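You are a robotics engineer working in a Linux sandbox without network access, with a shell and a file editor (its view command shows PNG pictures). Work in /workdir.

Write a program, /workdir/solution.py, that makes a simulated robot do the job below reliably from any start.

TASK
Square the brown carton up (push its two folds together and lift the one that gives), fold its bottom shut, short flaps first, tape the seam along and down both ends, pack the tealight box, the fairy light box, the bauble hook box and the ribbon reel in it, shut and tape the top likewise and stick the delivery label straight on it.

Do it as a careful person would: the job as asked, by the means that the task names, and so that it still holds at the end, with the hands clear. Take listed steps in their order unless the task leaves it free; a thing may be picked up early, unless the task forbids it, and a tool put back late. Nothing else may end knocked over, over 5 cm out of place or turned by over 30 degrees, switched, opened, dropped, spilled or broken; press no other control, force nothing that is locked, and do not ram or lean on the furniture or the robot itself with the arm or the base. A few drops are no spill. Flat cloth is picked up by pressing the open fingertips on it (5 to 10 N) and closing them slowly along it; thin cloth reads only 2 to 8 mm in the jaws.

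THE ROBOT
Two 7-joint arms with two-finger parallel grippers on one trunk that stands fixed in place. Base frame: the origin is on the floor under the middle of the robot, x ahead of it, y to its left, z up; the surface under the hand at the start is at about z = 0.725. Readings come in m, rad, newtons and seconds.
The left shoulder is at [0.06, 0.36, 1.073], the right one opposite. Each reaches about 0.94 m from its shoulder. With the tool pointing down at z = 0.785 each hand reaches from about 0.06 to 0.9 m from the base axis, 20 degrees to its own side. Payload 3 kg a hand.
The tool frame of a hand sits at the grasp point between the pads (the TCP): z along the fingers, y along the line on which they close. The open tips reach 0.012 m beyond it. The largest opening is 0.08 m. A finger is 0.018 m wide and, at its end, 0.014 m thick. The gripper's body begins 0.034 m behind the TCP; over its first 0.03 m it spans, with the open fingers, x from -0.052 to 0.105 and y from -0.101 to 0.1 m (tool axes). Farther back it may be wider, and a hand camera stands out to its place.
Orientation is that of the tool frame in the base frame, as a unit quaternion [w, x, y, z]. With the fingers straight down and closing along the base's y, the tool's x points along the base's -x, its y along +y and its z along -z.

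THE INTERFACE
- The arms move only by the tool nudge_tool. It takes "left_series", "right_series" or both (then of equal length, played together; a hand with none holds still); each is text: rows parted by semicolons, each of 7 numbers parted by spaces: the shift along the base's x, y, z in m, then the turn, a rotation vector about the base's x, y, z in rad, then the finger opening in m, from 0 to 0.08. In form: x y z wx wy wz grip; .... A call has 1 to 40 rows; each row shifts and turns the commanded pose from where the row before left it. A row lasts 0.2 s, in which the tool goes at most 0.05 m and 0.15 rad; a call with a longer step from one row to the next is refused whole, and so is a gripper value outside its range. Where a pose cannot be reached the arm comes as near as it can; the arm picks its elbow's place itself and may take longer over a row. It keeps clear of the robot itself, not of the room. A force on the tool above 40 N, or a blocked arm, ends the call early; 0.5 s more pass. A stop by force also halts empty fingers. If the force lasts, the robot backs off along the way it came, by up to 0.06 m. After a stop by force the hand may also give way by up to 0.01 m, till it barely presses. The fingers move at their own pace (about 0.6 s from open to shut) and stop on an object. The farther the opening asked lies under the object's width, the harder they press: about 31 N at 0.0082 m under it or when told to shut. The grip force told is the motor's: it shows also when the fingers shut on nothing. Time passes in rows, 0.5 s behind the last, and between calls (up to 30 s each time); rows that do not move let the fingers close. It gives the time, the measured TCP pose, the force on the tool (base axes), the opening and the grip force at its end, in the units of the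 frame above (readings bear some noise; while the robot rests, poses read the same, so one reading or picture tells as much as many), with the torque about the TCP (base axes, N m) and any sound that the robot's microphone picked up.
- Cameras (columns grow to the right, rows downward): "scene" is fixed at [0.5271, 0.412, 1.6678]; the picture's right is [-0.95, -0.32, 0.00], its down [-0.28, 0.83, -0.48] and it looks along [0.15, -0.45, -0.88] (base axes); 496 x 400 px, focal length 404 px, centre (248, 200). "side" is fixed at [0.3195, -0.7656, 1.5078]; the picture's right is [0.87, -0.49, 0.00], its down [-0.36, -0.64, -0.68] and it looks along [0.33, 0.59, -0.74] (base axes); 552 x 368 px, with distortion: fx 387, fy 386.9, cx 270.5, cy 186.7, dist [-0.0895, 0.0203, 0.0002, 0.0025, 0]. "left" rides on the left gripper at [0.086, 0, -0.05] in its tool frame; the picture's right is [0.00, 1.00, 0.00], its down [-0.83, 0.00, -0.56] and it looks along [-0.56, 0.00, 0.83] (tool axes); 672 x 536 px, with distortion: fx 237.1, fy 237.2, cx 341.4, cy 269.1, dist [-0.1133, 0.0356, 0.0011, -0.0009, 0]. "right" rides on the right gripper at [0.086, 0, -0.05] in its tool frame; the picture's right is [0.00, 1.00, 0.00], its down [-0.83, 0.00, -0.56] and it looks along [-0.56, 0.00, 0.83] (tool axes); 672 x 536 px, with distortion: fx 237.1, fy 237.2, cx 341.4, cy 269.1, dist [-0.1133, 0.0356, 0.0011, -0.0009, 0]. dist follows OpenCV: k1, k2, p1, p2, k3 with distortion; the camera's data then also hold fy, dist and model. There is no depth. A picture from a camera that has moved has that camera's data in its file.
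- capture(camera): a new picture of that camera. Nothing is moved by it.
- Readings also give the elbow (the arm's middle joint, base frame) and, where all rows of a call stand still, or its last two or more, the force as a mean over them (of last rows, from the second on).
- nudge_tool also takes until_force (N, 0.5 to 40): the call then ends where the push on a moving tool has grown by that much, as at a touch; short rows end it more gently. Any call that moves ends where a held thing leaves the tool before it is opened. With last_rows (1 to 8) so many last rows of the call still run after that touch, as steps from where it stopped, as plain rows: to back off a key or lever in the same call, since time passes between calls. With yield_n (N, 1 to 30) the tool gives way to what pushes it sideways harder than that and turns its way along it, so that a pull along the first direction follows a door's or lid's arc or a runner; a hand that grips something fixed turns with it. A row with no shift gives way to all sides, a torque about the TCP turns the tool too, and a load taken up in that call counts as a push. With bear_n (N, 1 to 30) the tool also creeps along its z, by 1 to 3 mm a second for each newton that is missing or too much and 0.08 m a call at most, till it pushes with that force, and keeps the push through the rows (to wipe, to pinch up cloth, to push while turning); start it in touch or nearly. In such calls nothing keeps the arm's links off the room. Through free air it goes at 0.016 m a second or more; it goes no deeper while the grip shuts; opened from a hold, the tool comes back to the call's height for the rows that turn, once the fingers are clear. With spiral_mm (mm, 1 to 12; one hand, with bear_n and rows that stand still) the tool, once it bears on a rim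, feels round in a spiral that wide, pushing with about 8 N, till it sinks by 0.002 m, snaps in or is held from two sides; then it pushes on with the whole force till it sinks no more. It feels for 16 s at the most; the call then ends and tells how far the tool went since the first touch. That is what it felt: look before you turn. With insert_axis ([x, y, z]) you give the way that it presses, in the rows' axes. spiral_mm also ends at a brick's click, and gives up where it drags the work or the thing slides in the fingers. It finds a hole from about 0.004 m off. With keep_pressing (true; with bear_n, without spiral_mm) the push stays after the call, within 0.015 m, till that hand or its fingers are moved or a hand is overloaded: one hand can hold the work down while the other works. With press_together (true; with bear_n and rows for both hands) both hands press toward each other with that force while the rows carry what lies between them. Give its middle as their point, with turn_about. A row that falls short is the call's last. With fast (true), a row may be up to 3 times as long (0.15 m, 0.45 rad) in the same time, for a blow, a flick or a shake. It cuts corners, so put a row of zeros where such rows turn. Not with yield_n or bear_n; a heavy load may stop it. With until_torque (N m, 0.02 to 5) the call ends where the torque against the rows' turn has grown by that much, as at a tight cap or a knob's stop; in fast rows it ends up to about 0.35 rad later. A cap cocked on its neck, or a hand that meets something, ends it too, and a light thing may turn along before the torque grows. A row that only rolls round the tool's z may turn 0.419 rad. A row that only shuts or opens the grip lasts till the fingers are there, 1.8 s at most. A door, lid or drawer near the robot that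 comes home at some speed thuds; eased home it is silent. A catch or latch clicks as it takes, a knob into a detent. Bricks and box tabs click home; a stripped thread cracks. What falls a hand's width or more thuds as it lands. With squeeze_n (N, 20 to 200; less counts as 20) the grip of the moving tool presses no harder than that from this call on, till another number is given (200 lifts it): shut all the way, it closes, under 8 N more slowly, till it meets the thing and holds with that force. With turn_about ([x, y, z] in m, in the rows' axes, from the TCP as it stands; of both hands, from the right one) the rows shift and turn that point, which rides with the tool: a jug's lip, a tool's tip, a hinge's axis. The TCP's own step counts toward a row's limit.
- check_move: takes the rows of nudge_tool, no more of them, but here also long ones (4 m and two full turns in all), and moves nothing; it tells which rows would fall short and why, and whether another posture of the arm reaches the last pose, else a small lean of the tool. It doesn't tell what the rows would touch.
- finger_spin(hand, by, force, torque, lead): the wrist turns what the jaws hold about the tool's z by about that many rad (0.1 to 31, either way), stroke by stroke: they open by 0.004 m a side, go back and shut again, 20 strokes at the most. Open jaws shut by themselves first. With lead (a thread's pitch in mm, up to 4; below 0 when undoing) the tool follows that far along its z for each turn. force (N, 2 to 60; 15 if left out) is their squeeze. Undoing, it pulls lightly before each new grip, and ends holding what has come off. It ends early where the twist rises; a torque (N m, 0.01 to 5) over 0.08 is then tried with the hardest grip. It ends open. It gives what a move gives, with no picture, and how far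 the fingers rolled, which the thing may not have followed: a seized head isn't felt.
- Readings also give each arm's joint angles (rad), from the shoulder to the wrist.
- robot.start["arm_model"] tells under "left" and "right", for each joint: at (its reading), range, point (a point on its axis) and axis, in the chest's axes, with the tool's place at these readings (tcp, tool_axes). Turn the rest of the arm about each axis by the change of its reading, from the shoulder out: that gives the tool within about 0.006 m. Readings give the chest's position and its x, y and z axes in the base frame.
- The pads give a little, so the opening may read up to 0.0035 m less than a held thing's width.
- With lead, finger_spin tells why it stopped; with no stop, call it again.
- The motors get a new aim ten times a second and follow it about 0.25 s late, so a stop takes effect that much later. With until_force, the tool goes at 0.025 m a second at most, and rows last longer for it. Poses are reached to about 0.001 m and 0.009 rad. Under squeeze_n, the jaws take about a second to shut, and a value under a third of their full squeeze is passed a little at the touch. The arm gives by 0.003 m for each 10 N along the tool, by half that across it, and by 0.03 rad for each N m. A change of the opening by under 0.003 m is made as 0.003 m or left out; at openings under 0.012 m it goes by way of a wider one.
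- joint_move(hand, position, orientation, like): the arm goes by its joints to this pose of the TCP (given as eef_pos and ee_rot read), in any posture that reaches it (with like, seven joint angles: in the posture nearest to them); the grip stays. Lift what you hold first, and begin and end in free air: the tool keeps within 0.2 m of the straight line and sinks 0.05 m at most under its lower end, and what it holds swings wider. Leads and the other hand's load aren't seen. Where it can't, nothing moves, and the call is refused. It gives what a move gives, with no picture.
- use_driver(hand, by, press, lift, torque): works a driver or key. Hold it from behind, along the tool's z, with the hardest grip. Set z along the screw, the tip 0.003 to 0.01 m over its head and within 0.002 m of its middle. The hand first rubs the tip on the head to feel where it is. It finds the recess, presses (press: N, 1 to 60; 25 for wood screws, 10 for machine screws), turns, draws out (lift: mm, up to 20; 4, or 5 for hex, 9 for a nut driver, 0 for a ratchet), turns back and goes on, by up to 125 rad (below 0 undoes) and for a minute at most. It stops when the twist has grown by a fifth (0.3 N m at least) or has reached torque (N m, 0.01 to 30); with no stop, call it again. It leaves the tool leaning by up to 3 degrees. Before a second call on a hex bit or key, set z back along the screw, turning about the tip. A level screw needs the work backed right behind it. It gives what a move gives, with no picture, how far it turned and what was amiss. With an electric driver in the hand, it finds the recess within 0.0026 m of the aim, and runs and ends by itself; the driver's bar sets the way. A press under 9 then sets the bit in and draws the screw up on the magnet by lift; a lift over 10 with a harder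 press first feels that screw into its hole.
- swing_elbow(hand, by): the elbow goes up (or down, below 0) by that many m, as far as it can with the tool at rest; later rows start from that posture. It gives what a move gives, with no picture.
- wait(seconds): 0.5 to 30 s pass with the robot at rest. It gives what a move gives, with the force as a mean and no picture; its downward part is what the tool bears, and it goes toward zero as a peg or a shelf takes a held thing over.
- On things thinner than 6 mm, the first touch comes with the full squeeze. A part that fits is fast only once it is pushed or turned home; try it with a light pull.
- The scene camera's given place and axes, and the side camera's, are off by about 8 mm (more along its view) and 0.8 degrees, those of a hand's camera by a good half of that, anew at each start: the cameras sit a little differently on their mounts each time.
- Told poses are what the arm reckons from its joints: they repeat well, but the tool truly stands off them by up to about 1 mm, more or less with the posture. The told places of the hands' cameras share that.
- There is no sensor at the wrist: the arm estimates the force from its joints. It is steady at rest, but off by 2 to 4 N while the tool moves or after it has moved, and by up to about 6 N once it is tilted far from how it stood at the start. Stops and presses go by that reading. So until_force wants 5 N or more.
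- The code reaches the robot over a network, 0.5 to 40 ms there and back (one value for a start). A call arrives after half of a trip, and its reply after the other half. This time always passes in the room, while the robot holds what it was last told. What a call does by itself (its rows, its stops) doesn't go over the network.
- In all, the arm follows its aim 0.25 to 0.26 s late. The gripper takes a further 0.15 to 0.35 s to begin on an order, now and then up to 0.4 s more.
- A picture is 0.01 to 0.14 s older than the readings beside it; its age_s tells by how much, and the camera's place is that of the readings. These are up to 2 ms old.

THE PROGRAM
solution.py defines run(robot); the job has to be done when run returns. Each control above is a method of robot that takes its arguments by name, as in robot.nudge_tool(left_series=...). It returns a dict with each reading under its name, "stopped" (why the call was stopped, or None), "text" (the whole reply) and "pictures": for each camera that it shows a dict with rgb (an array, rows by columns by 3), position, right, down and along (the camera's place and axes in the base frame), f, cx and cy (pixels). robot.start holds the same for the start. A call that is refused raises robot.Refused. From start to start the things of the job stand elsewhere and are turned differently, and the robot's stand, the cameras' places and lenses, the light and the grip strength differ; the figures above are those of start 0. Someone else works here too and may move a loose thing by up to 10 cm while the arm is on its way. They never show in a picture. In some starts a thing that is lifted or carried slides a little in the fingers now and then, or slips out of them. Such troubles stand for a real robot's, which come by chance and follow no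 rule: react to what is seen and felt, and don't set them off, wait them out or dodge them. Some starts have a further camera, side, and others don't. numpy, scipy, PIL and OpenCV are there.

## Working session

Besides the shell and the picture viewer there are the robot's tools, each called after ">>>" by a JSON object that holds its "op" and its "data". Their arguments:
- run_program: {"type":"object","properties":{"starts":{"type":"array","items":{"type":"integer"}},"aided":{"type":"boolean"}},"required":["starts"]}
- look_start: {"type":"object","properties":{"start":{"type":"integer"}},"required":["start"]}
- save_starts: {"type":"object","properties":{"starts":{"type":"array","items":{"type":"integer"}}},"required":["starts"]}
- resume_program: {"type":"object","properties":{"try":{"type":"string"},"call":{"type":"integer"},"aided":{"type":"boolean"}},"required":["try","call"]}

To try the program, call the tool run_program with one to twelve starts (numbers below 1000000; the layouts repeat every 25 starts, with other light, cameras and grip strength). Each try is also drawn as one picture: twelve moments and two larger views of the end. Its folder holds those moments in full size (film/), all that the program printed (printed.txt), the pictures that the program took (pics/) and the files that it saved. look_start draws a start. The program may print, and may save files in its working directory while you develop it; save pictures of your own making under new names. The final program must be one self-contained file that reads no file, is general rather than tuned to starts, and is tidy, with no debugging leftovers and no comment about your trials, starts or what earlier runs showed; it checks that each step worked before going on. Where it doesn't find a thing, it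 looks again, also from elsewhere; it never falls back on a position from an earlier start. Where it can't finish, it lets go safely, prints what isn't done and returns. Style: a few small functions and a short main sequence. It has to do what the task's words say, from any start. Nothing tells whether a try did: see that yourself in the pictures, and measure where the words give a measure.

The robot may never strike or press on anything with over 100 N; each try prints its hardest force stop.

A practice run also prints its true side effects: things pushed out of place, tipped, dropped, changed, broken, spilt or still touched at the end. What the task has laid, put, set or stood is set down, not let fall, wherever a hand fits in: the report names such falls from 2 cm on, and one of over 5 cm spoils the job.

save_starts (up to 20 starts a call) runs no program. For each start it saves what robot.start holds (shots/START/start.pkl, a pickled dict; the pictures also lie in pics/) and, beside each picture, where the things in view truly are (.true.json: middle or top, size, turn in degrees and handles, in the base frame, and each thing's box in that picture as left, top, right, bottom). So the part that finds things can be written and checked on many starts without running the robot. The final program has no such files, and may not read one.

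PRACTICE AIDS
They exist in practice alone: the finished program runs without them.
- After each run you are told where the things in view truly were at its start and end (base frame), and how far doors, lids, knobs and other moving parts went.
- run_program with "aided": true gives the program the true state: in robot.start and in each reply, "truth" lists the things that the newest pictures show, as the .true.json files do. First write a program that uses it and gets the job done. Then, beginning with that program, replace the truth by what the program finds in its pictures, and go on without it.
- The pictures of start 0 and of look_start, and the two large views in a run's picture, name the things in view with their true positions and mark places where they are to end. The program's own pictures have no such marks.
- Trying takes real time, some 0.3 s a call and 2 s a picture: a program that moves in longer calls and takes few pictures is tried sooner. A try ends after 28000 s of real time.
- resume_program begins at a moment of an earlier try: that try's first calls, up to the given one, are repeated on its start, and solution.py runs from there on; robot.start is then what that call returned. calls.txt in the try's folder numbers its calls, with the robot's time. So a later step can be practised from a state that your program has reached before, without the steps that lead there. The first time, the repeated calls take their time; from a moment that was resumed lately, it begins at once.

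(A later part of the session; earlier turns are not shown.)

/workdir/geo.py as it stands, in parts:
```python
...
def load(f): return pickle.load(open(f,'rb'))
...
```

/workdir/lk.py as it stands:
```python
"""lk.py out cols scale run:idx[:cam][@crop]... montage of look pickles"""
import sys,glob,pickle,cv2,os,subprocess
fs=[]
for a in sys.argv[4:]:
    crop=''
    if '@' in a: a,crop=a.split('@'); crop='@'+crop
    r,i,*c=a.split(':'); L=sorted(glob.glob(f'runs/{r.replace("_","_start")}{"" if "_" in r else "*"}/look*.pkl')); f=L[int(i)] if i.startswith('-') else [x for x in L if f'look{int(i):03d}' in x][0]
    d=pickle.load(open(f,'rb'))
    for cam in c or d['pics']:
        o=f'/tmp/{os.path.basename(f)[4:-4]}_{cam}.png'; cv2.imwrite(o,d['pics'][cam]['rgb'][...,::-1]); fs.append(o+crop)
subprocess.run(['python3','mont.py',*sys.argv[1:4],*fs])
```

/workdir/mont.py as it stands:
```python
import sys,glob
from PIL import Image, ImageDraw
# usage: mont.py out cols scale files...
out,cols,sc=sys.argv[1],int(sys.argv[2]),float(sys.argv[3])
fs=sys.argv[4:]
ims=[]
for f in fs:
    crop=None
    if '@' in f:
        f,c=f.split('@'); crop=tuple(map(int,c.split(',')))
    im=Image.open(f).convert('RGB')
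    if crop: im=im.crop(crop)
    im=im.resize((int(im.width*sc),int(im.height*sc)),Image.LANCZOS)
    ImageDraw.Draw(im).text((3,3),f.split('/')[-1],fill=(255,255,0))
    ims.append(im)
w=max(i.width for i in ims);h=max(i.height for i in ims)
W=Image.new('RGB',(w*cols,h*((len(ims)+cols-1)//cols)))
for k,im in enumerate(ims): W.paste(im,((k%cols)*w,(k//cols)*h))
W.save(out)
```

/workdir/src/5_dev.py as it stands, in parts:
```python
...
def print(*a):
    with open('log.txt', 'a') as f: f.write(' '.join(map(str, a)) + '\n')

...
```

>>> {"op": "run_program", "data": {"starts": [18,7,5,0,1,3], "aided": true}}

```text
start 18: the program ran to its end; ended at 275 s after 146 calls; force stops 0; side effects: none; picture: runs/048_start18/film.png
truly, at the start (base frame, m): brown carton middle [0.701, -0.12, 0.727], turned -90.0 degrees; tealight box middle [0.569, 0.19, 0.743], turned 88.0 degrees; brown carton inside top [0.656, -0.12, 0.803], turned -90.0 degrees; fairy light box middle [0.695, 0.219, 0.745], turned -19.0 degrees; bauble hook box middle [0.781, 0.293, 0.737], turned -85.0 degrees; ribbon reel middle [0.818, 0.058, 0.74], turned 21.0 degrees; delivery label middle [0.801, -0.645, 0.8], turned -90.0 degrees; brown carton back bottom flap middle [0.612, -0.27, 0.736], turned to 0.0 degrees (shut 90.0, open 0.0); brown carton front bottom flap middle [0.612, -0.12, 0.727], turned to 0.0 degrees (shut 90.0, open 0.0); brown carton left bottom flap middle [0.616, -0.085, 0.733], turned to 0.0 degrees (shut 90.0, open 0.0); brown carton back wall middle [0.701, -0.27, 0.736], turned to 178.0 degrees (shut 90.0, open 0.0); brown carton left wall middle [0.701, -0.085, 0.733], turned to 2.0 degrees (shut 90.0, open 0.0); brown carton back top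 flap middle [0.79, -0.27, 0.736], turned to 0.0 degrees (shut 90.0, open 0.0); brown carton front top flap middle [0.79, -0.12, 0.727], turned to 0.0 degrees (shut 90.0, open 0.0); brown carton left top flap middle [0.786, -0.085, 0.733], turned to 0.0 degrees (shut 90.0, open 0.0)
truly, at the end (base frame, m): brown carton middle [0.646, -0.06, 0.851], turned 175.0 degrees; tealight box middle [0.569, 0.19, 0.743], turned 88.0 degrees; brown carton inside top [0.639, -0.136, 0.896], turned 175.0 degrees; fairy light box middle [0.695, 0.219, 0.745], turned -19.0 degrees; bauble hook box middle [0.781, 0.293, 0.737], turned -85.0 degrees; ribbon reel middle [0.818, 0.058, 0.74], turned 21.0 degrees; delivery label middle [0.801, -0.645, 0.8], turned -90.0 degrees; red tape gun middle [0.643, -0.509, 0.796], turned 162.0 degrees; brown carton back bottom flap middle [0.635, -0.175, 0.902], turned to 90.2 degrees (shut 90.0, open 0.0); brown carton back wall middle [0.632, -0.213, 0.851], turned to 90.4 degrees (shut 90.0, open 0.0); brown carton right bottom flap middle [0.566, -0.131, 0.898], turned to 90.0 degrees (shut 90.0, open 0.0); brown carton left bottom flap middle [0.712, -0.142, 0.898], turned to 90.0 degrees (shut 90.0, open 0.0); brown carton front bottom flap middle [0.643, -0.098, 0.902], turned to 90.3 degrees (shut 90.0, open 0.0); brown carton right wall middle [0.528, -0.127, 0.851], turned to 89.6 degrees (shut 90.0, open 0.0); brown carton left wall middle [0.751, -0.146, 0.851], turned to 89.6 degrees (shut 90.0, open 0.0); brown carton back top flap middle [0.632, -0.212, 0.763], turned to 1.1 degrees (shut 90.0, open 0.0)
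truly, parts that move: brown carton back bottom flap turns from 90 (shut) to 0 (open) degrees: 0 at the start, -99.1 to 90.3 on the way, 90.2 at the end; brown carton front bottom flap turns from 90 (shut) to 0 (open) degrees: 0 at the start, -100.4 to 90.3 on the way, 90.3 at the end; brown carton left bottom flap turns from 90 (shut) to 0 (open) degrees: 0 at the start, 0 to 104.2 on the way, 90 at the end; brown carton back wall turns from 90 (shut) to 0 (open) degrees: 178 at the start, 45 to 178 on the way, 90.4 at the end; brown carton left wall turns from 90 (shut) to 0 (open) degrees: 2 at the start, 2 to 135 on the way, 89.6 at the end; brown carton back top flap turns from 90 (shut) to 0 (open) degrees: 0 at the start, -0.2 to 3.9 on the way, 1.1 at the end; brown carton front top flap turns from 90 (shut) to 0 (open) degrees: 0 at the start, 0 to 5.8 on the way, 1.8 at the end; brown carton left top flap turns from 90 (shut) to 0 (open) degrees: 0 at the start, 0 to 0 on the way, 0 at the end

start 7: the program ran to its end; ended at 147 s after 83 calls; force stops 0; side effects: none; picture: runs/048_start7/film.png
truly, at the start (base frame, m): brown carton middle [0.693, -0.047, 0.727], turned -70.0 degrees; tealight box middle [0.677, 0.342, 0.743], turned 114.0 degrees; brown carton inside top [0.651, -0.062, 0.803], turned -70.0 degrees; fairy light box middle [0.749, 0.154, 0.745], turned -110.0 degrees; bauble hook box middle [0.631, 0.132, 0.737], turned -94.0 degrees; ribbon reel middle [0.909, 0.226, 0.74], turned -49.0 degrees; delivery label middle [0.878, -0.595, 0.8], turned -90.0 degrees; brown carton back bottom flap middle [0.659, -0.218, 0.736], turned to 0.0 degrees (shut 90.0, open 0.0); brown carton right bottom flap middle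 [0.675, -0.25, 0.729], turned to -0.0 degrees (shut 90.0, open 0.0); brown carton front bottom flap middle [0.609, -0.077, 0.727], turned to 0.0 degrees (shut 90.0, open 0.0); brown carton back wall middle [0.743, -0.188, 0.736], turned to 178.0 degrees (shut 90.0, open 0.0); brown carton left bottom flap middle [0.601, -0.043, 0.733], turned to 0.0 degrees (shut 90.0, open 0.0); brown carton left wall middle [0.681, -0.014, 0.733], turned to 2.0 degrees (shut 90.0, open 0.0); brown carton back top flap middle [0.827, -0.158, 0.736], turned to 0.0 degrees (shut 90.0, open 0.0); brown carton front top flap middle [0.776, -0.017, 0.727], turned to 0.0 degrees (shut 90.0, open 0.0); brown carton left top flap middle [0.761, 0.014, 0.733], turned to 0.0 degrees (shut 90.0, open 0.0)
truly, at the end (base frame, m): brown carton middle [0.643, -0.062, 0.851], turned 174.0 degrees; tealight box middle [0.677, 0.342, 0.743], turned 114.0 degrees; brown carton inside top [0.635, -0.138, 0.896], turned 174.0 degrees; fairy light box middle [0.749, 0.154, 0.745], turned -110.0 degrees; bauble hook box middle [0.631, 0.132, 0.737], turned -94.0 degrees; ribbon reel middle [0.789, 0.31, 0.74], turned -49.0 degrees; delivery label middle [0.878, -0.595, 0.8], turned -90.0 degrees; brown carton back bottom flap middle [0.627, -0.215, 0.94], turned to 0.0 degrees (shut 90.0, open 0.0); brown carton front bottom flap middle [0.643, -0.062, 0.94], turned to 0.0 degrees (shut 90.0, open 0.0); brown carton right bottom flap middle [0.523, -0.127, 0.936], turned to 0.0 degrees (shut 90.0, open 0.0); brown carton left bottom flap middle [0.746, -0.15, 0.936], turned to 0.0 degrees (shut 90.0, open 0.0); brown carton back wall middle [0.627, -0.215, 0.851], turned to 90.4 degrees (shut 90.0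, open 0.0); brown carton right wall middle [0.523, -0.127, 0.851], turned to 89.6 degrees (shut 90.0, open 0.0); brown carton left wall middle [0.746, -0.15, 0.851], turned to 89.6 degrees (shut 90.0, open 0.0); brown carton back top flap middle [0.627, -0.215, 0.763], turned to 0.4 degrees (shut 90.0, open 0.0); brown carton front top flap middle [0.643, -0.062, 0.763], turned to 0.1 degrees (shut 90.0, open 0.0)
truly, parts that move: brown carton back bottom flap turns from 90 (shut) to 0 (open) degrees: 0 at the start, 0 to 0 on the way, 0 at the end; brown carton right bottom flap turns from 90 (shut) to 0 (open) degrees: -0 at the start, -0 to -0 on the way, 0 at the end; brown carton front bottom flap turns from 90 (shut) to 0 (open) degrees: 0 at the start, 0 to 0.1 on the way, 0 at the end; brown carton back wall turns from 90 (shut) to 0 (open) degrees: 178 at the start, 45 to 178 on the way, 90.4 at the end; brown carton left bottom flap turns from 90 (shut) to 0 (open) degrees: 0 at the start, 0 to 0 on the way, 0 at the end; brown carton left wall turns from 90 (shut) to 0 (open) degrees: 2 at the start, 2 to 135 on the way, 89.6 at the end; brown carton back top flap turns from 90 (shut) to 0 (open) degrees: 0 at the start, 0 to 0.4 on the way, 0.4 at the end; brown carton front top flap turns from 90 (shut) to 0 (open) degrees: 0 at the start, 0 to 0.1 on the way, 0.1 at the end

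start 5: the program ran to its end; ended at 176 s after 98 calls; force stops 0; side effects: none; picture: runs/048_start5/film.png
truly, at the start (base frame, m): brown carton middle [0.699, 0.025, 0.727], turned -78.0 degrees; tealight box middle [0.911, 0.275, 0.743], turned -5.0 degrees; brown carton inside top [0.656, 0.016, 0.803], turned -78.0 degrees; fairy light box middle [0.671, 0.214, 0.745], turned 38.0 degrees; bauble hook box middle [0.881, 0.095, 0.737], turned -91.0 degrees; ribbon reel middle [0.808, 0.358, 0.74], turned 74.0 degrees; delivery label middle [0.719, -0.607, 0.8], turned -83.0 degrees; brown carton back bottom flap middle [0.645, -0.14, 0.736], turned to 0.0 degrees (shut 90.0, open 0.0); brown carton back wall middle [0.731, -0.121, 0.736], turned to 178.0 degrees (shut 90.0, open 0.0); red tape gun middle [0.771, -0.409, 0.754], turned 10.0 degrees; brown carton back top flap middle [0.818, -0.102, 0.736], turned to 0.0 degrees (shut 90.0, open 0.0); brown carton front bottom flap middle [0.612, 0.006, 0.727], turned to 0.0 degrees (shut 90.0, open 0.0); brown carton left bottom flap middle [0.609, 0.041, 0.733], turned to 0.0 degrees (shut 90.0, open 0.0); brown carton left wall middle [0.692, 0.06, 0.733], turned to 2.0 degrees (shut 90.0, open 0.0); brown carton front top flap middle [0.786, 0.044, 0.727], turned to 0.0 degrees (shut 90.0, open 0.0); brown carton left top flap middle [0.775, 0.078, 0.733], turned to 0.0 degrees (shut 90.0, open 0.0)
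truly, at the end (base frame, m): brown carton middle [0.644, -0.063, 0.851], turned 174.0 degrees; tealight box middle [0.67, 0.37, 0.743], turned -5.0 degrees; fairy light box middle [0.671, 0.214, 0.745], turned 38.0 degrees; bauble hook box middle [0.791, 0.163, 0.737], turned -92.0 degrees; ribbon reel middle [0.808, 0.358, 0.74], turned 74.0 degrees; delivery label middle [0.719, -0.607, 0.8], turned -83.0 degrees; brown carton back bottom flap middle [0.627, -0.216, 0.94], turned to 0.0 degrees (shut 90.0, open 0.0); brown carton front bottom flap middle [0.644, -0.063, 0.94], turned to 0.1 degrees (shut 90.0, open 0.0); brown carton right bottom flap middle [0.524, -0.128, 0.936], turned to 0.1 degrees (shut 90.0, open 0.0); brown carton left bottom flap middle [0.747, -0.151, 0.936], turned to 0.0 degrees (shut 90.0, open 0.0); brown carton back wall middle [0.627, -0.216, 0.851], turned to 90.8 degrees (shut 90.0, open 0.0); brown carton right wall middle [0.524, -0.128, 0.851], turned to 89.2 degrees (shut 90.0, open 0.0); brown carton left wall middle [0.747, -0.151, 0.851], turned to 89.2 degrees (shut 90.0, open 0.0); brown carton back top flap middle [0.627, -0.215, 0.763], turned to 0.2 degrees (shut 90.0, open 0.0); brown carton front top flap middle [0.644, -0.063, 0.763], turned to 0.0 degrees (shut 90.0, open 0.0); brown carton left top flap middle [0.747, -0.151, 0.767], turned to 0.0 degrees (shut 90.0, open 0.0)
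truly, parts that move: brown carton back bottom flap turns from 90 (shut) to 0 (open) degrees: 0 at the start, 0 to 0 on the way, 0 at the end; brown carton back wall turns from 90 (shut) to 0 (open) degrees: 178 at the start, 45 to 178 on the way, 90.8 at the end; brown carton back top flap turns from 90 (shut) to 0 (open) degrees: 0 at the start, 0 to 0.2 on the way, 0.2 at the end; brown carton front bottom flap turns from 90 (shut) to 0 (open) degrees: 0 at the start, 0 to 0.1 on the way, 0.1 at the end; brown carton left bottom flap turns from 90 (shut) to 0 (open) degrees: 0 at the start, 0 to 0 on the way, 0 at the end; brown carton left wall turns from 90 (shut) to 0 (open) degrees: 2 at the start, 2 to 135 on the way, 89.2 at the end; brown carton front top flap turns from 90 (shut) to 0 (open) degrees: 0 at the start, 0 to 0.1 on the way, 0 at the end; brown carton left top flap turns from 90 (shut) to 0 (open) degrees: 0 at the start, 0 to 0 on the way, 0 at the end

start 0: the program ran to its end; ended at 365 s after 201 calls; force stops 1, the hardest at 40 N; side effects: none; picture: runs/048_start0/film.png
truly, at the start (base frame, m): brown carton middle [0.682, -0.052, 0.727], turned -72.0 degrees; tealight box middle [0.608, 0.188, 0.743], turned -115.0 degrees; brown carton inside top [0.639, -0.066, 0.803], turned -72.0 degrees; fairy light box middle [0.72, 0.163, 0.745], turned 15.0 degrees; bauble hook box middle [0.907, 0.109, 0.737], turned -79.0 degrees; ribbon reel middle [0.668, 0.32, 0.74], turned -57.0 degrees; delivery label middle [0.723, -0.574, 0.8], turned -86.0 degrees; brown carton back bottom flap middle [0.644, -0.222, 0.736], turned to 0.0 degrees (shut 90.0, open 0.0); brown carton right bottom flap middle [0.658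, -0.255, 0.729], turned to -0.0 degrees (shut 90.0, open 0.0); brown carton back wall middle [0.728, -0.195, 0.736], turned to 178.0 degrees (shut 90.0, open 0.0); brown carton left bottom flap middle [0.59, -0.045, 0.733], turned to 0.0 degrees (shut 90.0, open 0.0); brown carton left wall middle [0.671, -0.019, 0.733], turned to 2.0 degrees (shut 90.0, open 0.0); brown carton front bottom flap middle [0.597, -0.08, 0.727], turned to 0.0 degrees (shut 90.0, open 0.0); brown carton back top flap middle [0.813, -0.167, 0.736], turned to 0.0 degrees (shut 90.0, open 0.0); brown carton left top flap middle [0.752, 0.007, 0.733], turned to 0.0 degrees (shut 90.0, open 0.0); red tape gun middle [0.842, -0.392, 0.754], turned -12.0 degrees
truly, at the end (base frame, m): brown carton middle [0.693, -0.058, 0.777], turned 1.0 degrees; tealight box middle [0.608, 0.188, 0.743], turned -115.0 degrees; brown carton inside top [0.694, -0.135, 0.733], turned 1.0 degrees; fairy light box middle [0.72, 0.163, 0.745], turned 15.0 degrees; bauble hook box middle [0.792, 0.368, 0.737], turned -79.0 degrees; ribbon reel middle [0.668, 0.32, 0.74], turned -57.0 degrees; delivery label middle [0.723, -0.574, 0.8], turned -86.0 degrees; brown carton front top flap middle [0.693, -0.059, 0.866], turned to 1.3 degrees (shut 90.0, open 0.0); brown carton back top flap middle [0.695, -0.211, 0.866], turned to 1.0 degrees (shut 90.0, open 0.0); brown carton left top flap middle [0.582, -0.136, 0.862], turned to 0.1 degrees (shut 90.0, open 0.0); brown carton right top flap middle [0.806, -0.133, 0.862], turned to -0.1 degrees (shut 90.0, open 0.0); brown carton back wall middle [0.695, -0.212, 0.777], turned to 90.0 degrees (shut 90.0, open 0.0); brown carton left wall middle [0.582, -0.136,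 0.777], turned to 90.0 degrees (shut 90.0, open 0.0); brown carton right wall middle [0.806, -0.134, 0.777], turned to 90.0 degrees (shut 90.0, open 0.0); brown carton front bottom flap middle [0.694, -0.096, 0.727], turned to 90.2 degrees (shut 90.0, open 0.0); brown carton back bottom flap middle [0.694, -0.173, 0.727], turned to 90.0 degrees (shut 90.0, open 0.0)
truly, parts that move: brown carton back bottom flap turns from 90 (shut) to 0 (open) degrees: 0 at the start, -99.9 to 90.3 on the way, 90 at the end; brown carton right bottom flap turns from 90 (shut) to 0 (open) degrees: -0 at the start, -0 to 103.7 on the way, 89.9 at the end; brown carton back wall turns from 90 (shut) to 0 (open) degrees: 178 at the start, 45 to 178 on the way, 90 at the end; brown carton left bottom flap turns from 90 (shut) to 0 (open) degrees: 0 at the start, 0 to 104.4 on the way, 89.9 at the end; brown carton left wall turns from 90 (shut) to 0 (open) degrees: 2 at the start, 2 to 135 on the way, 90 at the end; brown carton front bottom flap turns from 90 (shut) to 0 (open) degrees: 0 at the start, -99.4 to 90.3 on the way, 90.2 at the end; brown carton back top flap turns from 90 (shut) to 0 (open) degrees: 0 at the start, 0 to 8.9 on the way, 1 at the end; brown carton left top flap turns from 90 (shut) to 0 (open) degrees: 0 at the start, 0 to 0.1 on the way, 0.1 at the end

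start 1: the program ran to its end; ended at 357 s after 203 calls; force stops 1, the hardest at 45 N; side effects: order carton front top is still touched; picture: runs/048_start1/film.png
truly, at the start (base frame, m): brown carton middle [0.718, -0.006, 0.727], turned -88.0 degrees; tealight box middle [0.834, 0.184, 0.743], turned -91.0 degrees; brown carton inside top [0.673, -0.008, 0.803], turned -88.0 degrees; fairy light box middle [0.683, 0.291, 0.745], turned -162.0 degrees; bauble hook box middle [0.808, 0.359, 0.737], turned 52.0 degrees; ribbon reel middle [0.701, 0.181, 0.74], turned 64.0 degrees; delivery label middle [0.742, -0.628, 0.8], turned -107.0 degrees; brown carton back bottom flap middle [0.633, -0.159, 0.736], turned to 0.0 degrees (shut 90.0, open 0.0); brown carton front bottom flap middle [0.629, -0.009, 0.727], turned to 0.0 degrees (shut 90.0, open 0.0); brown carton left bottom flap middle [0.632, 0.026, 0.733], turned to 0.0 degrees (shut 90.0, open 0.0); brown carton back wall middle [0.722, -0.156, 0.736], turned to 178.0 degrees (shut 90.0, open 0.0); brown carton left wall middle [0.717, 0.029, 0.733], turned to 2.0 degrees (shut 90.0, open 0.0); brown carton left top flap middle [0.802, 0.031, 0.733], turned to 0.0 degrees (shut 90.0, open 0.0); brown carton back top flap middle [0.811, -0.154, 0.736], turned to 0.0 degrees (shut 90.0, open 0.0)
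truly, at the end (base frame, m): brown carton middle [0.683, -0.017, 0.777], turned -4.0 degrees; tealight box middle [0.789, 0.221, 0.743], turned -91.0 degrees; brown carton inside top [0.678, -0.094, 0.733], turned -4.0 degrees; fairy light box middle [0.683, 0.291, 0.745], turned -162.0 degrees; bauble hook box middle [0.808, 0.359, 0.737], turned 52.0 degrees; ribbon reel middle [0.701, 0.181, 0.74], turned 64.0 degrees; delivery label middle [0.742, -0.628, 0.8], turned -107.0 degrees; brown carton front top flap middle [0.683, -0.018, 0.866], turned to 2.0 degrees (shut 90.0, open 0.0); brown carton back top flap middle [0.674, -0.17, 0.867], turned to 0.3 degrees (shut 90.0, open 0.0); brown carton right top flap middle [0.79, -0.101, 0.863], turned to 0.1 degrees (shut 90.0, open 0.0); brown carton back wall middle [0.674, -0.171, 0.778], turned to 90.7 degrees (shut 90.0, open 0.0); brown carton left top flap middle [0.567, -0.086, 0.863], turned to -0.1 degrees (shut 90.0, open 0.0); brown carton right wall middle [0.79, -0.102, 0.778], turned to 89.3 degrees (shut 90.0, open 0.0); brown carton front bottom flap middle [0.681, -0.056, 0.727], turned to 90.0 degrees (shut 90.0, open 0.0); brown carton left wall middle [0.567, -0.086, 0.778], turned to 89.3 degrees (shut 90.0, open 0.0); brown carton right bottom flap middle [0.752, -0.1, 0.731], turned to 89.7 degrees (shut 90.0, open 0.0)
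truly, parts that move: brown carton back bottom flap turns from 90 (shut) to 0 (open) degrees: 0 at the start, -99.3 to 90.3 on the way, 89.7 at the end; brown carton front bottom flap turns from 90 (shut) to 0 (open) degrees: 0 at the start, -99.4 to 90.3 on the way, 90 at the end; brown carton left bottom flap turns from 90 (shut) to 0 (open) degrees: 0 at the start, 0 to 104 on the way, 89.7 at the end; brown carton back wall turns from 90 (shut) to 0 (open) degrees: 178 at the start, 45 to 178 on the way, 90.7 at the end; brown carton left wall turns from 90 (shut) to 0 (open) degrees: 2 at the start, 2 to 135 on the way, 89.3 at the end; brown carton left top flap turns from 90 (shut) to 0 (open) degrees: 0 at the start, -0.1 to 0 on the way, -0.1 at the end; brown carton back top flap turns from 90 (shut) to 0 (open) degrees: 0 at the start, -0.4 to 3.8 on the way, 0.3 at the end; brown carton right bottom flap turns from 90 (shut) to 0 (open) degrees: -0 at the start, -0 to 103.7 on the way, 89.7 at the end

start 3: the program ran to its end; ended at 36 s after 32 calls; force stops 0; side effects: none; picture: runs/048_start3/film.png
truly, at the start (base frame, m): brown carton middle [0.701, -0.02, 0.727], turned -90.0 degrees; tealight box middle [0.547, 0.248, 0.743], turned 84.0 degrees; brown carton inside top [0.656, -0.02, 0.803], turned -90.0 degrees; fairy light box middle [0.773, 0.154, 0.745], turned -94.0 degrees; bauble hook box middle [0.855, 0.222, 0.737], turned -100.0 degrees; ribbon reel middle [0.708, 0.301, 0.74], turned -17.0 degrees; delivery label middle [0.801, -0.545, 0.8], turned -90.0 degrees; brown carton back bottom flap middle [0.612, -0.17, 0.736], turned to 0.0 degrees (shut 90.0, open 0.0); brown carton back wall middle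 [0.701, -0.17, 0.736], turned to 178.0 degrees (shut 90.0, open 0.0); red tape gun middle [0.725, -0.383, 0.754], turned 5.0 degrees; brown carton back top flap middle [0.79, -0.17, 0.736], turned to 0.0 degrees (shut 90.0, open 0.0); brown carton front bottom flap middle [0.612, -0.02, 0.727], turned to 0.0 degrees (shut 90.0, open 0.0); brown carton left bottom flap middle [0.616, 0.015, 0.733], turned to 0.0 degrees (shut 90.0, open 0.0); brown carton left wall middle [0.701, 0.015, 0.733], turned to 2.0 degrees (shut 90.0, open 0.0); brown carton front top flap middle [0.79, -0.02, 0.727], turned to 0.0 degrees (shut 90.0, open 0.0); brown carton left top flap middle [0.786, 0.015, 0.733], turned to 0.0 degrees (shut 90.0, open 0.0)
truly, at the end (base frame, m): brown carton middle [0.657, -0.036, 0.727], turned -103.0 degrees; tealight box middle [0.547, 0.248, 0.743], turned 84.0 degrees; brown carton inside top [0.614, -0.026, 0.803], turned -103.0 degrees; fairy light box middle [0.773, 0.154, 0.745], turned -94.0 degrees; bauble hook box middle [0.907, 0.249, 0.737], turned -101.0 degrees; ribbon reel middle [0.708, 0.301, 0.74], turned -17.0 degrees; delivery label middle [0.801, -0.545, 0.8], turned -90.0 degrees; brown carton left top flap middle [0.748, -0.02, 0.733], turned to 0.0 degrees (shut 90.0, open 0.0); brown carton left wall middle [0.665, -0.002, 0.733], turned to 2.0 degrees (shut 90.0, open 0.0); brown carton front top flap middle [0.744, -0.055, 0.727], turned to 0.1 degrees (shut 90.0, open 0.0); carton leaflet middle [1.055, -0.055, 0.858], turned -90.0 degrees; brown carton left bottom flap middle [0.582, 0.017, 0.733], turned to 0.0 degrees (shut 90.0, open 0.0); brown carton front bottom flap middle [0.571, -0.016, 0.727], turned to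 0.0 degrees (shut 90.0, open 0.0); red tape gun middle [0.725, -0.383, 0.754], turned 5.0 degrees; brown carton right bottom flap middle [0.534, -0.198, 0.729], turned to -0.0 degrees (shut 90.0, open 0.0); brown carton right wall middle [0.617, -0.217, 0.729], turned to 2.0 degrees (shut 90.0, open 0.0)
truly, parts that move: brown carton back bottom flap turns from 90 (shut) to 0 (open) degrees: 0 at the start, 0 to 0 on the way, 0 at the end; brown carton back wall turns from 90 (shut) to 0 (open) degrees: 178 at the start, 178 to 178 on the way, 178 at the end; brown carton back top flap turns from 90 (shut) to 0 (open) degrees: 0 at the start, 0 to 0 on the way, 0 at the end; brown carton front bottom flap turns from 90 (shut) to 0 (open) degrees: 0 at the start, 0 to 0 on the way, 0 at the end; brown carton left bottom flap turns from 90 (shut) to 0 (open) degrees: 0 at the start, 0 to 0 on the way, 0 at the end; brown carton left wall turns from 90 (shut) to 0 (open) degrees: 2 at the start, 2 to 2 on the way, 2 at the end; brown carton front top flap turns from 90 (shut) to 0 (open) degrees: 0 at the start, 0 to 0.1 on the way, 0.1 at the end; brown carton left top flap turns from 90 (shut) to 0 (open) degrees: 0 at the start, 0 to 0 on the way, 0 at the end
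```

```bash
cd /workdir; for d in runs/048*; do echo "#### $d"; grep -E "^==|TROUBLE" $d/log.txt | tail -2; done
```

```text
#### runs/048_start0
== 12 roll_over  call 185 t=349.4
TROUBLE stopped in row 6 (right hand): the force on the tool passed its limit at 40 N (the readings are from after the stop); the commanded pose is now the measured one ['run:947', 'roll_over:518', 'move:168']
#### runs/048_start1
== 12 roll_over  call 185 t=340.3
TROUBLE stopped in row 5 (left hand): the force on the tool passed its limit at 45 N (the readings are from after the stop); the commanded pose is now the measured one ['run:947', 'roll_over:524', 'move:168']
#### runs/048_start18
== 10 tape  call 100 t=195.3
TROUBLE stopped in row 9 (right hand): the held thing left the tool; the commanded pose is now the measured one ['run:947', 'tape:716', 'put_gun_back:654', 'move:168']
#### runs/048_start3
== 5 bring_near ['bauble hook box'] call 21 t=19.3
TROUBLE the bauble hook box is not in the hand ['run:947', 'bring_near:830', 'pick:798']
#### runs/048_start5
== 8 spread_long_flaps  call 90 t=170.5
TROUBLE left hand out of reach, approached as far as the arm can: row 1 (row 1: the arm would meet the other arm; short by 0.004 m and 0.0 rad) ['run:947', 'spread_long_flaps:574', 'sweep:563', 'move:168']
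#### runs/048_start7
== 8 spread_long_flaps  call 75 t=142.4
TROUBLE left hand out of reach, approached as far as the arm can: row 1 (row 1: the arm would meet the other arm; short by 0.007 m and 0.0 rad) ['run:947', 'spread_long_flaps:574', 'sweep:563', 'move:168']
```

```bash
cd /workdir && echo "### 18"; sed -n '/== 6/,$p' runs/048_start18/log.txt | cut -c1-150 | grep -v "^   carton"; for s in 0 1; do echo "### $s"; sed -n '/== 10/,$p' runs/048_start$s/log.txt | cut -c1-190 | grep -E "gun|swing|clasp|turned|lowered|heard"; done; echo "### 3"; cat runs/048_start3/log.txt | tail -5; for s in 5 7 0 1; do grep -E "open|table|raised|bent" runs/048_start$s/log.txt | grep -v == | tr '\n' ' ' | tr -s ' '; echo; done
```

```text
### 18
== 6 open_up  call 21 t=18.0
   table left 0.0001 [ 0.4  1.1 -0.7]
   table right 0.0 [ 0.9 -0.4  0.1]
   open 2 [ 1.   0.9 -0.1] [-0.7  0.1  0.8]
   open 2 [-1.2 12.2  1.3] [  0.8 -11.5  -0.9]
   open 6 [-1.3 12.9  1.4] [  2.2 -10.8  -1.1]
   open 6 [ 0.  21.3  1.7] [  0.7 -17.1   0.9]
   open 10 [ 1.3 16.7  1.1] [  0.7 -16.4   0.8]
   open 15 [ 0.9 11.5 -0.7] [ 1.3 -9.3  1.1]
   raised [ 0.7  3.5 -0.9] [ 0.8 -3.6 -0.9]
   bent [ 1.9  4.5 -2.4] [ 0.7 -6.2 -0.3]
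== 7 roll_over  call 46 t=87.8
   clasp [2.7 9.5 5.1] [ -0.8 -16.7   5.5]
   turned [ 3.4  9.6 -1.9] [-2.6 -8.4 -0.7] 
   lowered [ 4.5  9.1 -0.9] [-1.6 -9.7 -0.1] 
== 8 spread_long_flaps  call 60 t=114.0
   swept [-1.3  4.4  5.2] [ 0.6 -5.2  5.3]
== 9 shut_flaps [-15] call 69 t=126.9
   swept [1.8 0.3 3.2] [-3.2  0.5  4.4]
   hold [-0.2 -1.3  3.7]
   A down [-1.4  1.1  7.2]
== 10 tape  call 100 t=195.3
   at gun [-0.1 -0.5  3.5]
   gun gripped 0.0218 42.6 centre [-0.0405  0.0171  0.0163] droop 19.3 twist 10.1
   gun lifted 0.0218 42.8 centre [-0.0405  0.0172  0.0158] droop 18.9 twist 10.2
   gun staged 0.0218 42.9 centre [-0.0409  0.0173  0.0159] droop 18.9 twist 10.3
   pressed [-2.   2.6 18.9]
   roll (0.11850000000000001, -0.05, 10) [ 4.8 -0.4 -5.2] -0.75 0.0218 
   roll (0.11850000000000001, 0, 10) [ 3.9 -0.9 -3.9] -0.57 0.0218 heard: rip, rip
   gun on wall 0.0218 43.2 centre [-0.041   0.0174  0.0156] droop 18.6 twist 10.5
   roll (0.0985, 0.007, -5) [0.5 1.3 8.6] 0.16 0.0218 heard: rip
   roll (0.07350000000000001, 0.007, -15) [1.1 0.  8.2] -0.32 0.0218 heard: rip
   roll (-0.10550000000000001, 0.008, -20) [ 1.6 -1.3  9.9] -0.43 0.0218 heard: rip, rip, rip, rip, rip
   gun on top 0.0218 42.5 centre [-0.0412  0.017   0.0155] droop 18.5 twist 10.5
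   steady [-1.3  2.7  9.9]
   roll (-0.11850000000000001, -0.004, -50) [-6.3  0.8 -3.5] 1.11 0.0218 heard: rip
   roll (-0.11850000000000001, -0.05, -50) [-6.3  1.4 -4. ] 1.08 0.0218 heard: rip
   roll (-0.1225, -0.05, -30) [-12.2  -0.4   3.2] 1.24 0.0218 heard: snap
   roll (-0.1635, -0.05, -30) [-0.7  0.  -3.6] 0.33 0.0218 
TROUBLE stopped in row 9 (right hand): the held thing left the tool; the commanded pose is now the measured one ['run:947', 'tape:716', 'put_gun_back:
### 0
   at gun [-0.2  3.4  2.7]
   gun gripped 0.022 30.9 centre [-0.0414  0.0189  0.0159] droop 19.0 twist 10.7
   gun lifted 0.022 31.0 centre [-0.0414  0.0188  0.0163] droop 19.3 twist 10.8
   gun staged 0.022 31.3 centre [-0.0418  0.0173  0.0165] droop 18.8 twist 10.4
   roll (0.11850000000000001, 0, 10) [ 6.3 -2.1 -7.9] -0.43 0.022 heard: rip, rip
   gun on wall 0.022 30.9 centre [-0.0405  0.0178  0.0165] droop 18.7 twist 11.7
   roll (0.0985, 0.007, -5) [ 7.6 -0.7  1.2] -0.98 0.0229 heard: rip
   roll (-0.10550000000000001, 0.008, -20) [ 3.3 -0.8  2.9] -0.08 0.0238 heard: rip, rip, rip, rip
   gun on top 0.0238 31.0 centre [-0.0399  0.0214  0.0159] droop 19.2 twist 16.2
   roll (-0.11850000000000001, -0.004, -50) [-4.   0.  -5.8] 1.16 0.022 heard: rip, rip
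   roll (-0.11850000000000001, -0.05, -50) [-1.   0.6 -3.3] 1.03 0.022 heard: rip, rip
   roll (-0.1225, -0.05, -30) [-6.9  0.2 -1.1] 1.27 0.0223 heard: snap
   gun back 0.022 30.9 centre [-0.0414  0.0187  0.0153] droop 18.6 twist 10.9
   gun was [  0.842  -0.392 -12.   ] is [  0.844  -0.393 -12.   ]
   clasp [-0.4  7.3 -1.7] [  2.1 -10.2  -1.2]
   turned [-1.4  8.2 -2.8] [  2.1 -10.5  -2.2] 
   lowered [-0.7  9.1 -3.7] [  2.5 -10.    0.2] 
   clasp [ 0.4 11.4 -0.3] [ -0.4 -13.7  -1.6]
   swing 0 [ 0.5 11.  -3.1] [  1.2 -11.8  -2.9] ('brown carton', [0.646, -0.06, 0.903], -9.0, 90) [ 0.6224 -0.0408  0.9497]
   swing 5 [-0.9  9.6 -3.5] [  2.3 -10.2  -1.1] ('brown carton', [0.642, -0.06, 0.898], -8.0, 90) [ 0.6438 -0.044   0.9516]
   swing 10 [-1.5  9.7 -4.9] [  2.6 -12.   -2.3] ('brown carton', [0.639, -0.061, 0.904], -7.0, 89) [ 0.6657 -0.0472  0.952 ]
### 1
   at gun [-0.5 -1.   3.6]
   gun gripped 0.022 21.6 centre [-0.0424  0.0173  0.0155] droop 18.6 twist 10.7
   gun lifted 0.022 22.4 centre [-0.0426  0.0172  0.0165] droop 18.9 twist 10.5
   gun staged 0.022 22.1 centre [-0.0425  0.0173  0.0161] droop 19.0 twist 10.2
   gun on wall 0.0224 22.0 centre [-0.0421  0.0184  0.0161] droop 18.7 twist 12.1
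   roll (0.0985, 0.007, -5) [ 6.2 -1.2 -1.1] -1.12 0.0236 heard: rip
   roll (-0.10550000000000001, 0.008, -20) [ 2.8 -1.   1.1] -0.74 0.0247 heard: rip, rip, rip, rip
   gun on top 0.0247 21.8 centre [-0.0408  0.0233  0.0155] droop 18.5 twist 18.5
   roll (-0.11850000000000001, -0.004, -50) [-3.7 -0.2 -6.6] 0.04 0.0224 heard: rip
   roll (-0.1225, -0.05, -30) [-7.6  1.3 -1.2] 0.12 0.0232 heard: snap
   gun back 0.022 22.0 centre [-0.0435  0.0171  0.0161] droop 18.5 twist 10.6
   gun was [ 0.758 -0.41   9.   ] is [ 0.76  -0.407  9.   ]
   clasp [-0.9 11.5  0.3] [ -0.3 -12.   -1.3]
   turned [-3.  11.9  0.8] [  0.7 -10.5  -6.7] 
   lowered [-3.8 11.4  1.4] [  2.5 -10.8  -4.9] 
   clasp [-0.5 14.7 -0.2] [ -0.9 -14.4   0.5]
   swing 0 [ 1.3 14.3 -3.6] [  0.  -14.   -2.8] ('brown carton', [0.649, -0.062, 0.903], -51.0, 90) [ 0.6275 -0.0421  0.9474]
   swing 5 [-2.3 13.7 -3.2] [ -1.3 -13.8  -1.1] ('brown carton', [0.645, -0.062, 0.898], -8.0, 90) [ 0.647  -0.0459  0.9487]
   swing 10 [-2.1 11.9 -3.9] [  0.4 -12.6  -2.3] ('brown carton', [0.642, -0.063, 0.905], -8.0, 89) [ 0.6675 -0.0494  0.9504]
   swing 16 [-2.3 -0.1 -0.7] [-0.9 -0.2 -2.7] ('brown carton', [0.68, -0.017, 0.777], -4.0, 90) [ 0.6919 -0.0598  0.953 ]
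   turned [-2.3 -0.1 -0.7] [-0.9 -0.2 -2.7] 
### 3
== 4 bring_near ['ribbon reel'] call 21 t=19.3
== 5 bring_near ['bauble hook box'] call 21 t=19.3
   bring bauble hook box left [ -15.  -23.    0. -187.] [   0.79    0.34 -100.  ]
   picked bauble hook box 0.0 0.065
TROUBLE the bauble hook box is not in the hand ['run:947', 'bring_near:830', 'pick:798']
 table left 0.0 [-0.4 -2.3 0.4] table right 0.0002 [-1.4 -1.2 -0.5] open 2 [-2.1 -0.2 -0.9] [-2.6 -2.1 -0.9] open 2 [ 0. 9.8 -0.5] [ -3.4 -12.8 -1.2] open 6 [ 0.1 9.5 -0.4] [ -2. -10.4 -2.3] open 6 [ 2.1 18.6 1. ] [ -3.2 -19.7 -0.1] open 10 [ 2.5 15. 0.7] [ -2. -16.2 -2.2] open 15 [2. 7.2 0.3] [-3.5 -9. -0.7] raised [ 0.4 1.1 -3.5] [-1.8 -5.1 -1.7] bent [-2.4 5. -2.3] [-2. -8.3 -1.9] 
 table left 0.0 [0.8 0.4 0.1] table right 0.0005 [-0.8 0.9 1.5] open 2 [1.3 0.6 0.2] [-0.7 0.9 0. ] open 2 [ 1.5 11.8 1.5] [ -1. -10.4 1. ] open 6 [ 1.3 11.8 1.4] [ -0.7 -10.7 0.5] open 6 [ 1.2 20.7 2.8] [ -1.1 -20.9 -0.2] open 10 [ 2.5 17.7 0.9] [ -1.3 -16.2 0.7] open 15 [2.7 9.7 1.2] [-1.1 -8.5 0.2] raised [ 0.9 4.9 -0.8] [ 0.2 -3.6 -0.4] bent [ 5.7 11.5 3. ] [-1.9 -6.6 1. ] 
 table left -0.0001 [ 0.5 -0.1 0.2] table right 0.0002 [-1.5 -2. -1.4] open 2 [ 0.6 -0.3 0.1] [ 0. -0.1 -3.9] open 2 [ 0. 10.9 1.6] [ 1.4 -10.3 -1.8] open 6 [-0.1 11.3 1.5] [ 0.9 -11.4 -4. ] open 6 [-1.6 19.8 3.8] [ 0.7 -20.8 -2.9] open 10 [-0.9 16.6 2.5] [ 0.1 -18.1 -2.1] open 15 [-0.1 10.1 1.7] [ 0.3 -9.2 -2. ] raised [-1.1 2.4 -2.3] [ 0.7 -3.9 -1.9] bent [-0.2 5.4 -3.3] [ 0.8 -8.7 -1.1] 
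 table left -0.0001 [-0.3 -0.4 -0.3] table right 0.0003 [-0.2 -0.6 -0.7] open 2 [-1.1 1. -0.7] [ 0.1 -0.8 -1.5] open 2 [-1.5 9.5 -0.2] [ -1.6 -11. -1.2] open 6 [-1.2 9.5 0. ] [-1.3 -9.9 -2.4] open 6 [-0.2 18.6 0.6] [ -3.4 -19.9 -0.5] open 10 [-0.6 16.7 -0.4] [ -3.3 -16.8 -1.3] open 15 [-0.7 8.9 -0.9] [-2.4 -9.8 -2.3] raised [-1.5 2.6 -3.1] [-0.7 -3.6 -1.7] bent [-1.8 8.1 -1.9] [-1.2 -8.3 -2.2] 
```

```bash
cd /workdir && python3 - <<'E'
import pickle,glob,numpy as np
np.set_printoptions(suppress=True,precision=3)
for r,ks in (('048_start0',(-3,-2,-1)),('048_start1',(-3,-2)),('048_start18',(-1,))):
    L=sorted(glob.glob(f'runs/{r}/look*.pkl'))
    for k in ks:
        d=pickle.load(open(L[k],'rb')); R=d['readings']; print(L[k])
        for h in ('left','right'): print('  ',h,R[h+'_eef_pos'],R[h+'_joint angles'],R[h+'_ft_force'],R[h+'_width'],R[h+'_elbow'])
        t=d['truth'].get('red tape gun')
        if t and '18' in r: print(t)
E
python3 lk.py /tmp/m.png 3 0.8 048_0:-1 048_18:-1; tail -8 runs/048_start0/calls.txt
```

```text
runs/048_start0/look031_swing.pkl
   left [0.6438, -0.044, 0.9516] [-0.005, 0.625, 0.492, 1.873, 1.784, 0.883, -0.513] [-0.9, 9.6, -3.5] 0.0603 [0.3041, 0.3221, 1.2871]
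   right [0.6181, -0.2289, 0.9535] [-0.255, 0.321, 0.195, 2.293, 1.765, 1.225, -0.585] [2.3, -10.2, -1.1] 0.06 [0.2351, -0.3891, 1.3469]
runs/048_start0/look032_swing.pkl
   left [0.6657, -0.0472, 0.952] [0.047, 0.667, 0.443, 1.747, 1.532, 0.859, 0.182] [-1.5, 9.7, -4.9] 0.0603 [0.3121, 0.3131, 1.275]
   right [0.6416, -0.2328, 0.9562] [-0.232, 0.358, 0.18, 2.166, 1.574, 1.169, 0.035] [2.6, -12.0, -2.3] 0.06 [0.245, -0.3889, 1.3411]
runs/048_start0/look033_trouble.pkl
   left [0.6837, -0.0484, 0.9539] [0.084, 0.73, 0.387, 1.614, 1.353, 0.948, 0.693] [-1.6, -1.8, -2.3] 0.06 [0.3241, 0.3068, 1.2578]
   right [0.66, -0.2341, 0.9558] [-0.216, 0.433, 0.157, 2.028, 1.403, 1.218, 0.51] [2.4, -1.2, -0.6] 0.06 [0.264, -0.3919, 1.3261]
runs/048_start1/look032_swing.pkl
   left [0.6675, -0.0494, 0.9504] [0.005, 0.693, 0.499, 1.731, 1.489, 0.836, 0.19] [-2.1, 11.9, -3.9] 0.0604 [0.3171, 0.3191, 1.2701]
   right [0.6446, -0.2342, 0.9564] [-0.216, 0.36, 0.164, 2.161, 1.581, 1.168, 0.038] [0.4, -12.6, -2.3] 0.0604 [0.246, -0.387, 1.3401]
runs/048_start1/look033_swing.pkl
   left [0.6919, -0.0598, 0.953] [0.084, 0.798, 0.405, 1.513, 1.248, 0.993, 0.983] [-2.3, -0.1, -0.7] 0.06 [0.335, 0.3043, 1.24]
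   right [0.672, -0.2293, 0.9561] [-0.192, 0.483, 0.134, 1.941, 1.339, 1.269, 0.764] [-0.9, -0.2, -2.7] 0.06 [0.278, -0.391, 1.3148]
runs/048_start18/look022_trouble.pkl
   left [0.5222, 0.2823, 1.0781] [0.103, -0.241, 0.061, 2.32, 0.017, 1.063, 0.148] [-0.2, 0.6, -1.4] 0.0798 [0.064, 0.3549, 1.3999]
   right [0.6081, -0.4364, 1.1143] [-0.625, 0.223, 0.148, 1.897, 1.051, 1.674, 0.942] [-0.6, -0.2, -0.1] 0.0 [0.1879, -0.4379, 1.363]
{'name': 'red tape gun', 'centre': [0.642, -0.508, 0.797], 'size': [0.307, 0.125, 0.058], 'yaw': 162.0, 'tilt': 108, 'foot_top_z': [0.715, 0.879], 'handles': [[0.728, -0.541, 0.822]]}
194 361.4 s nudge_tool
195 361.5 s capture
196 363.0 s nudge_tool
197 363.1 s capture
198 364.6 s nudge_tool
199 364.7 s capture
200 364.7 s capture
201 364.7 s capture
```

View /tmp/m.png

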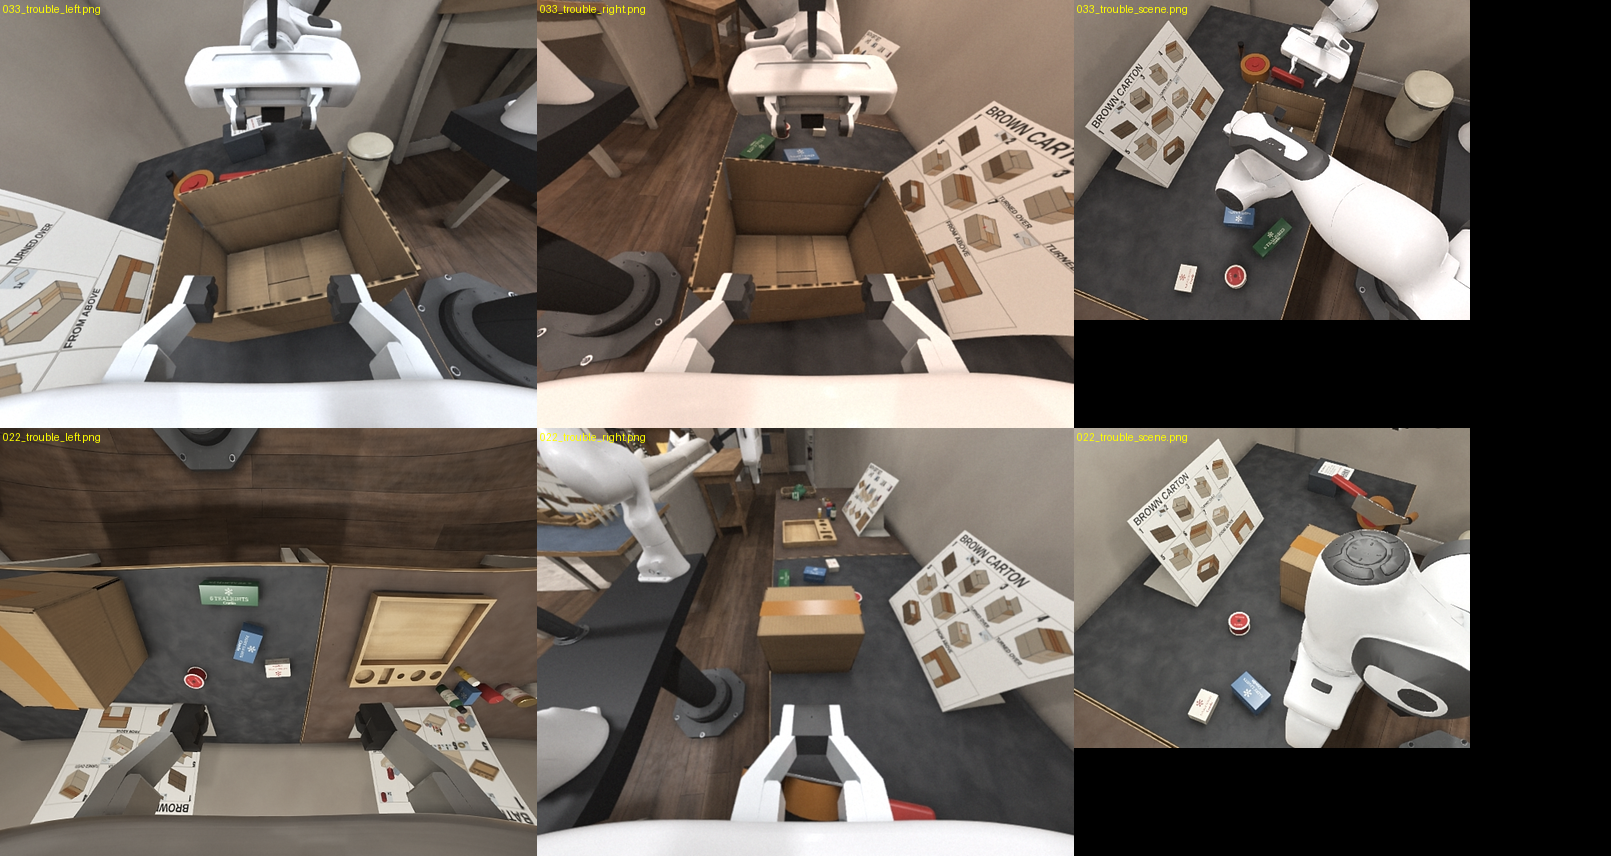

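```bash
cd /workdir && python3 - <<'E'
import pickle,glob,numpy as np
for f in sorted(glob.glob('runs/048_start3/look*.pkl')):
    d=pickle.load(open(f,'rb')); t=d['truth'].get('bauble hook box'); print(f[-28:],t and (t['centre'],t['yaw'],t['tilt']), d['readings']['left_eef_pos'])
E
python3 lk.py /tmp/m.png 3 0.8 048_3:-2:left 048_3:-1:left 048_3:-1:scene; tail -12 runs/048_start3/calls.txt
```

```text
48_start3/look001_survey.pkl ([0.855, 0.222, 0.737], -100.0, 0) [0.5608, 0.1998, 1.06]
48_start3/look002_survey.pkl ([0.855, 0.222, 0.737], -100.0, 0) [0.6209, 0.1203, 1.0003]
48_start3/look003_survey.pkl ([0.855, 0.222, 0.737], -100.0, 0) [0.5508, 0.0991, 0.9798]
48_start3/look004_carton.pkl ([0.855, 0.222, 0.737], -100.0, 0) [0.5509, 0.0992, 0.9795]
48_start3/look005_carton.pkl ([0.855, 0.222, 0.737], -100.0, 0) [0.5509, 0.0992, 0.9794]
/look006_bauble_hook_box.pkl ([0.855, 0.222, 0.737], -100.0, 0) [0.8517, 0.2247, 0.8471]
8_start3/look007_trouble.pkl ([0.907, 0.249, 0.737], -101.0, 0) [0.8511, 0.2248, 0.7962]
21 19.3 s capture
22 19.7 s check_move
23 22.9 s nudge_tool
24 30.9 s nudge_tool
25 31.0 s capture
26 31.0 s capture
27 32.5 s nudge_tool
28 35.5 s nudge_tool
29 36.4 s nudge_tool
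30 36.4 s capture
31 36.4 s capture
32 36.5 s capture
```

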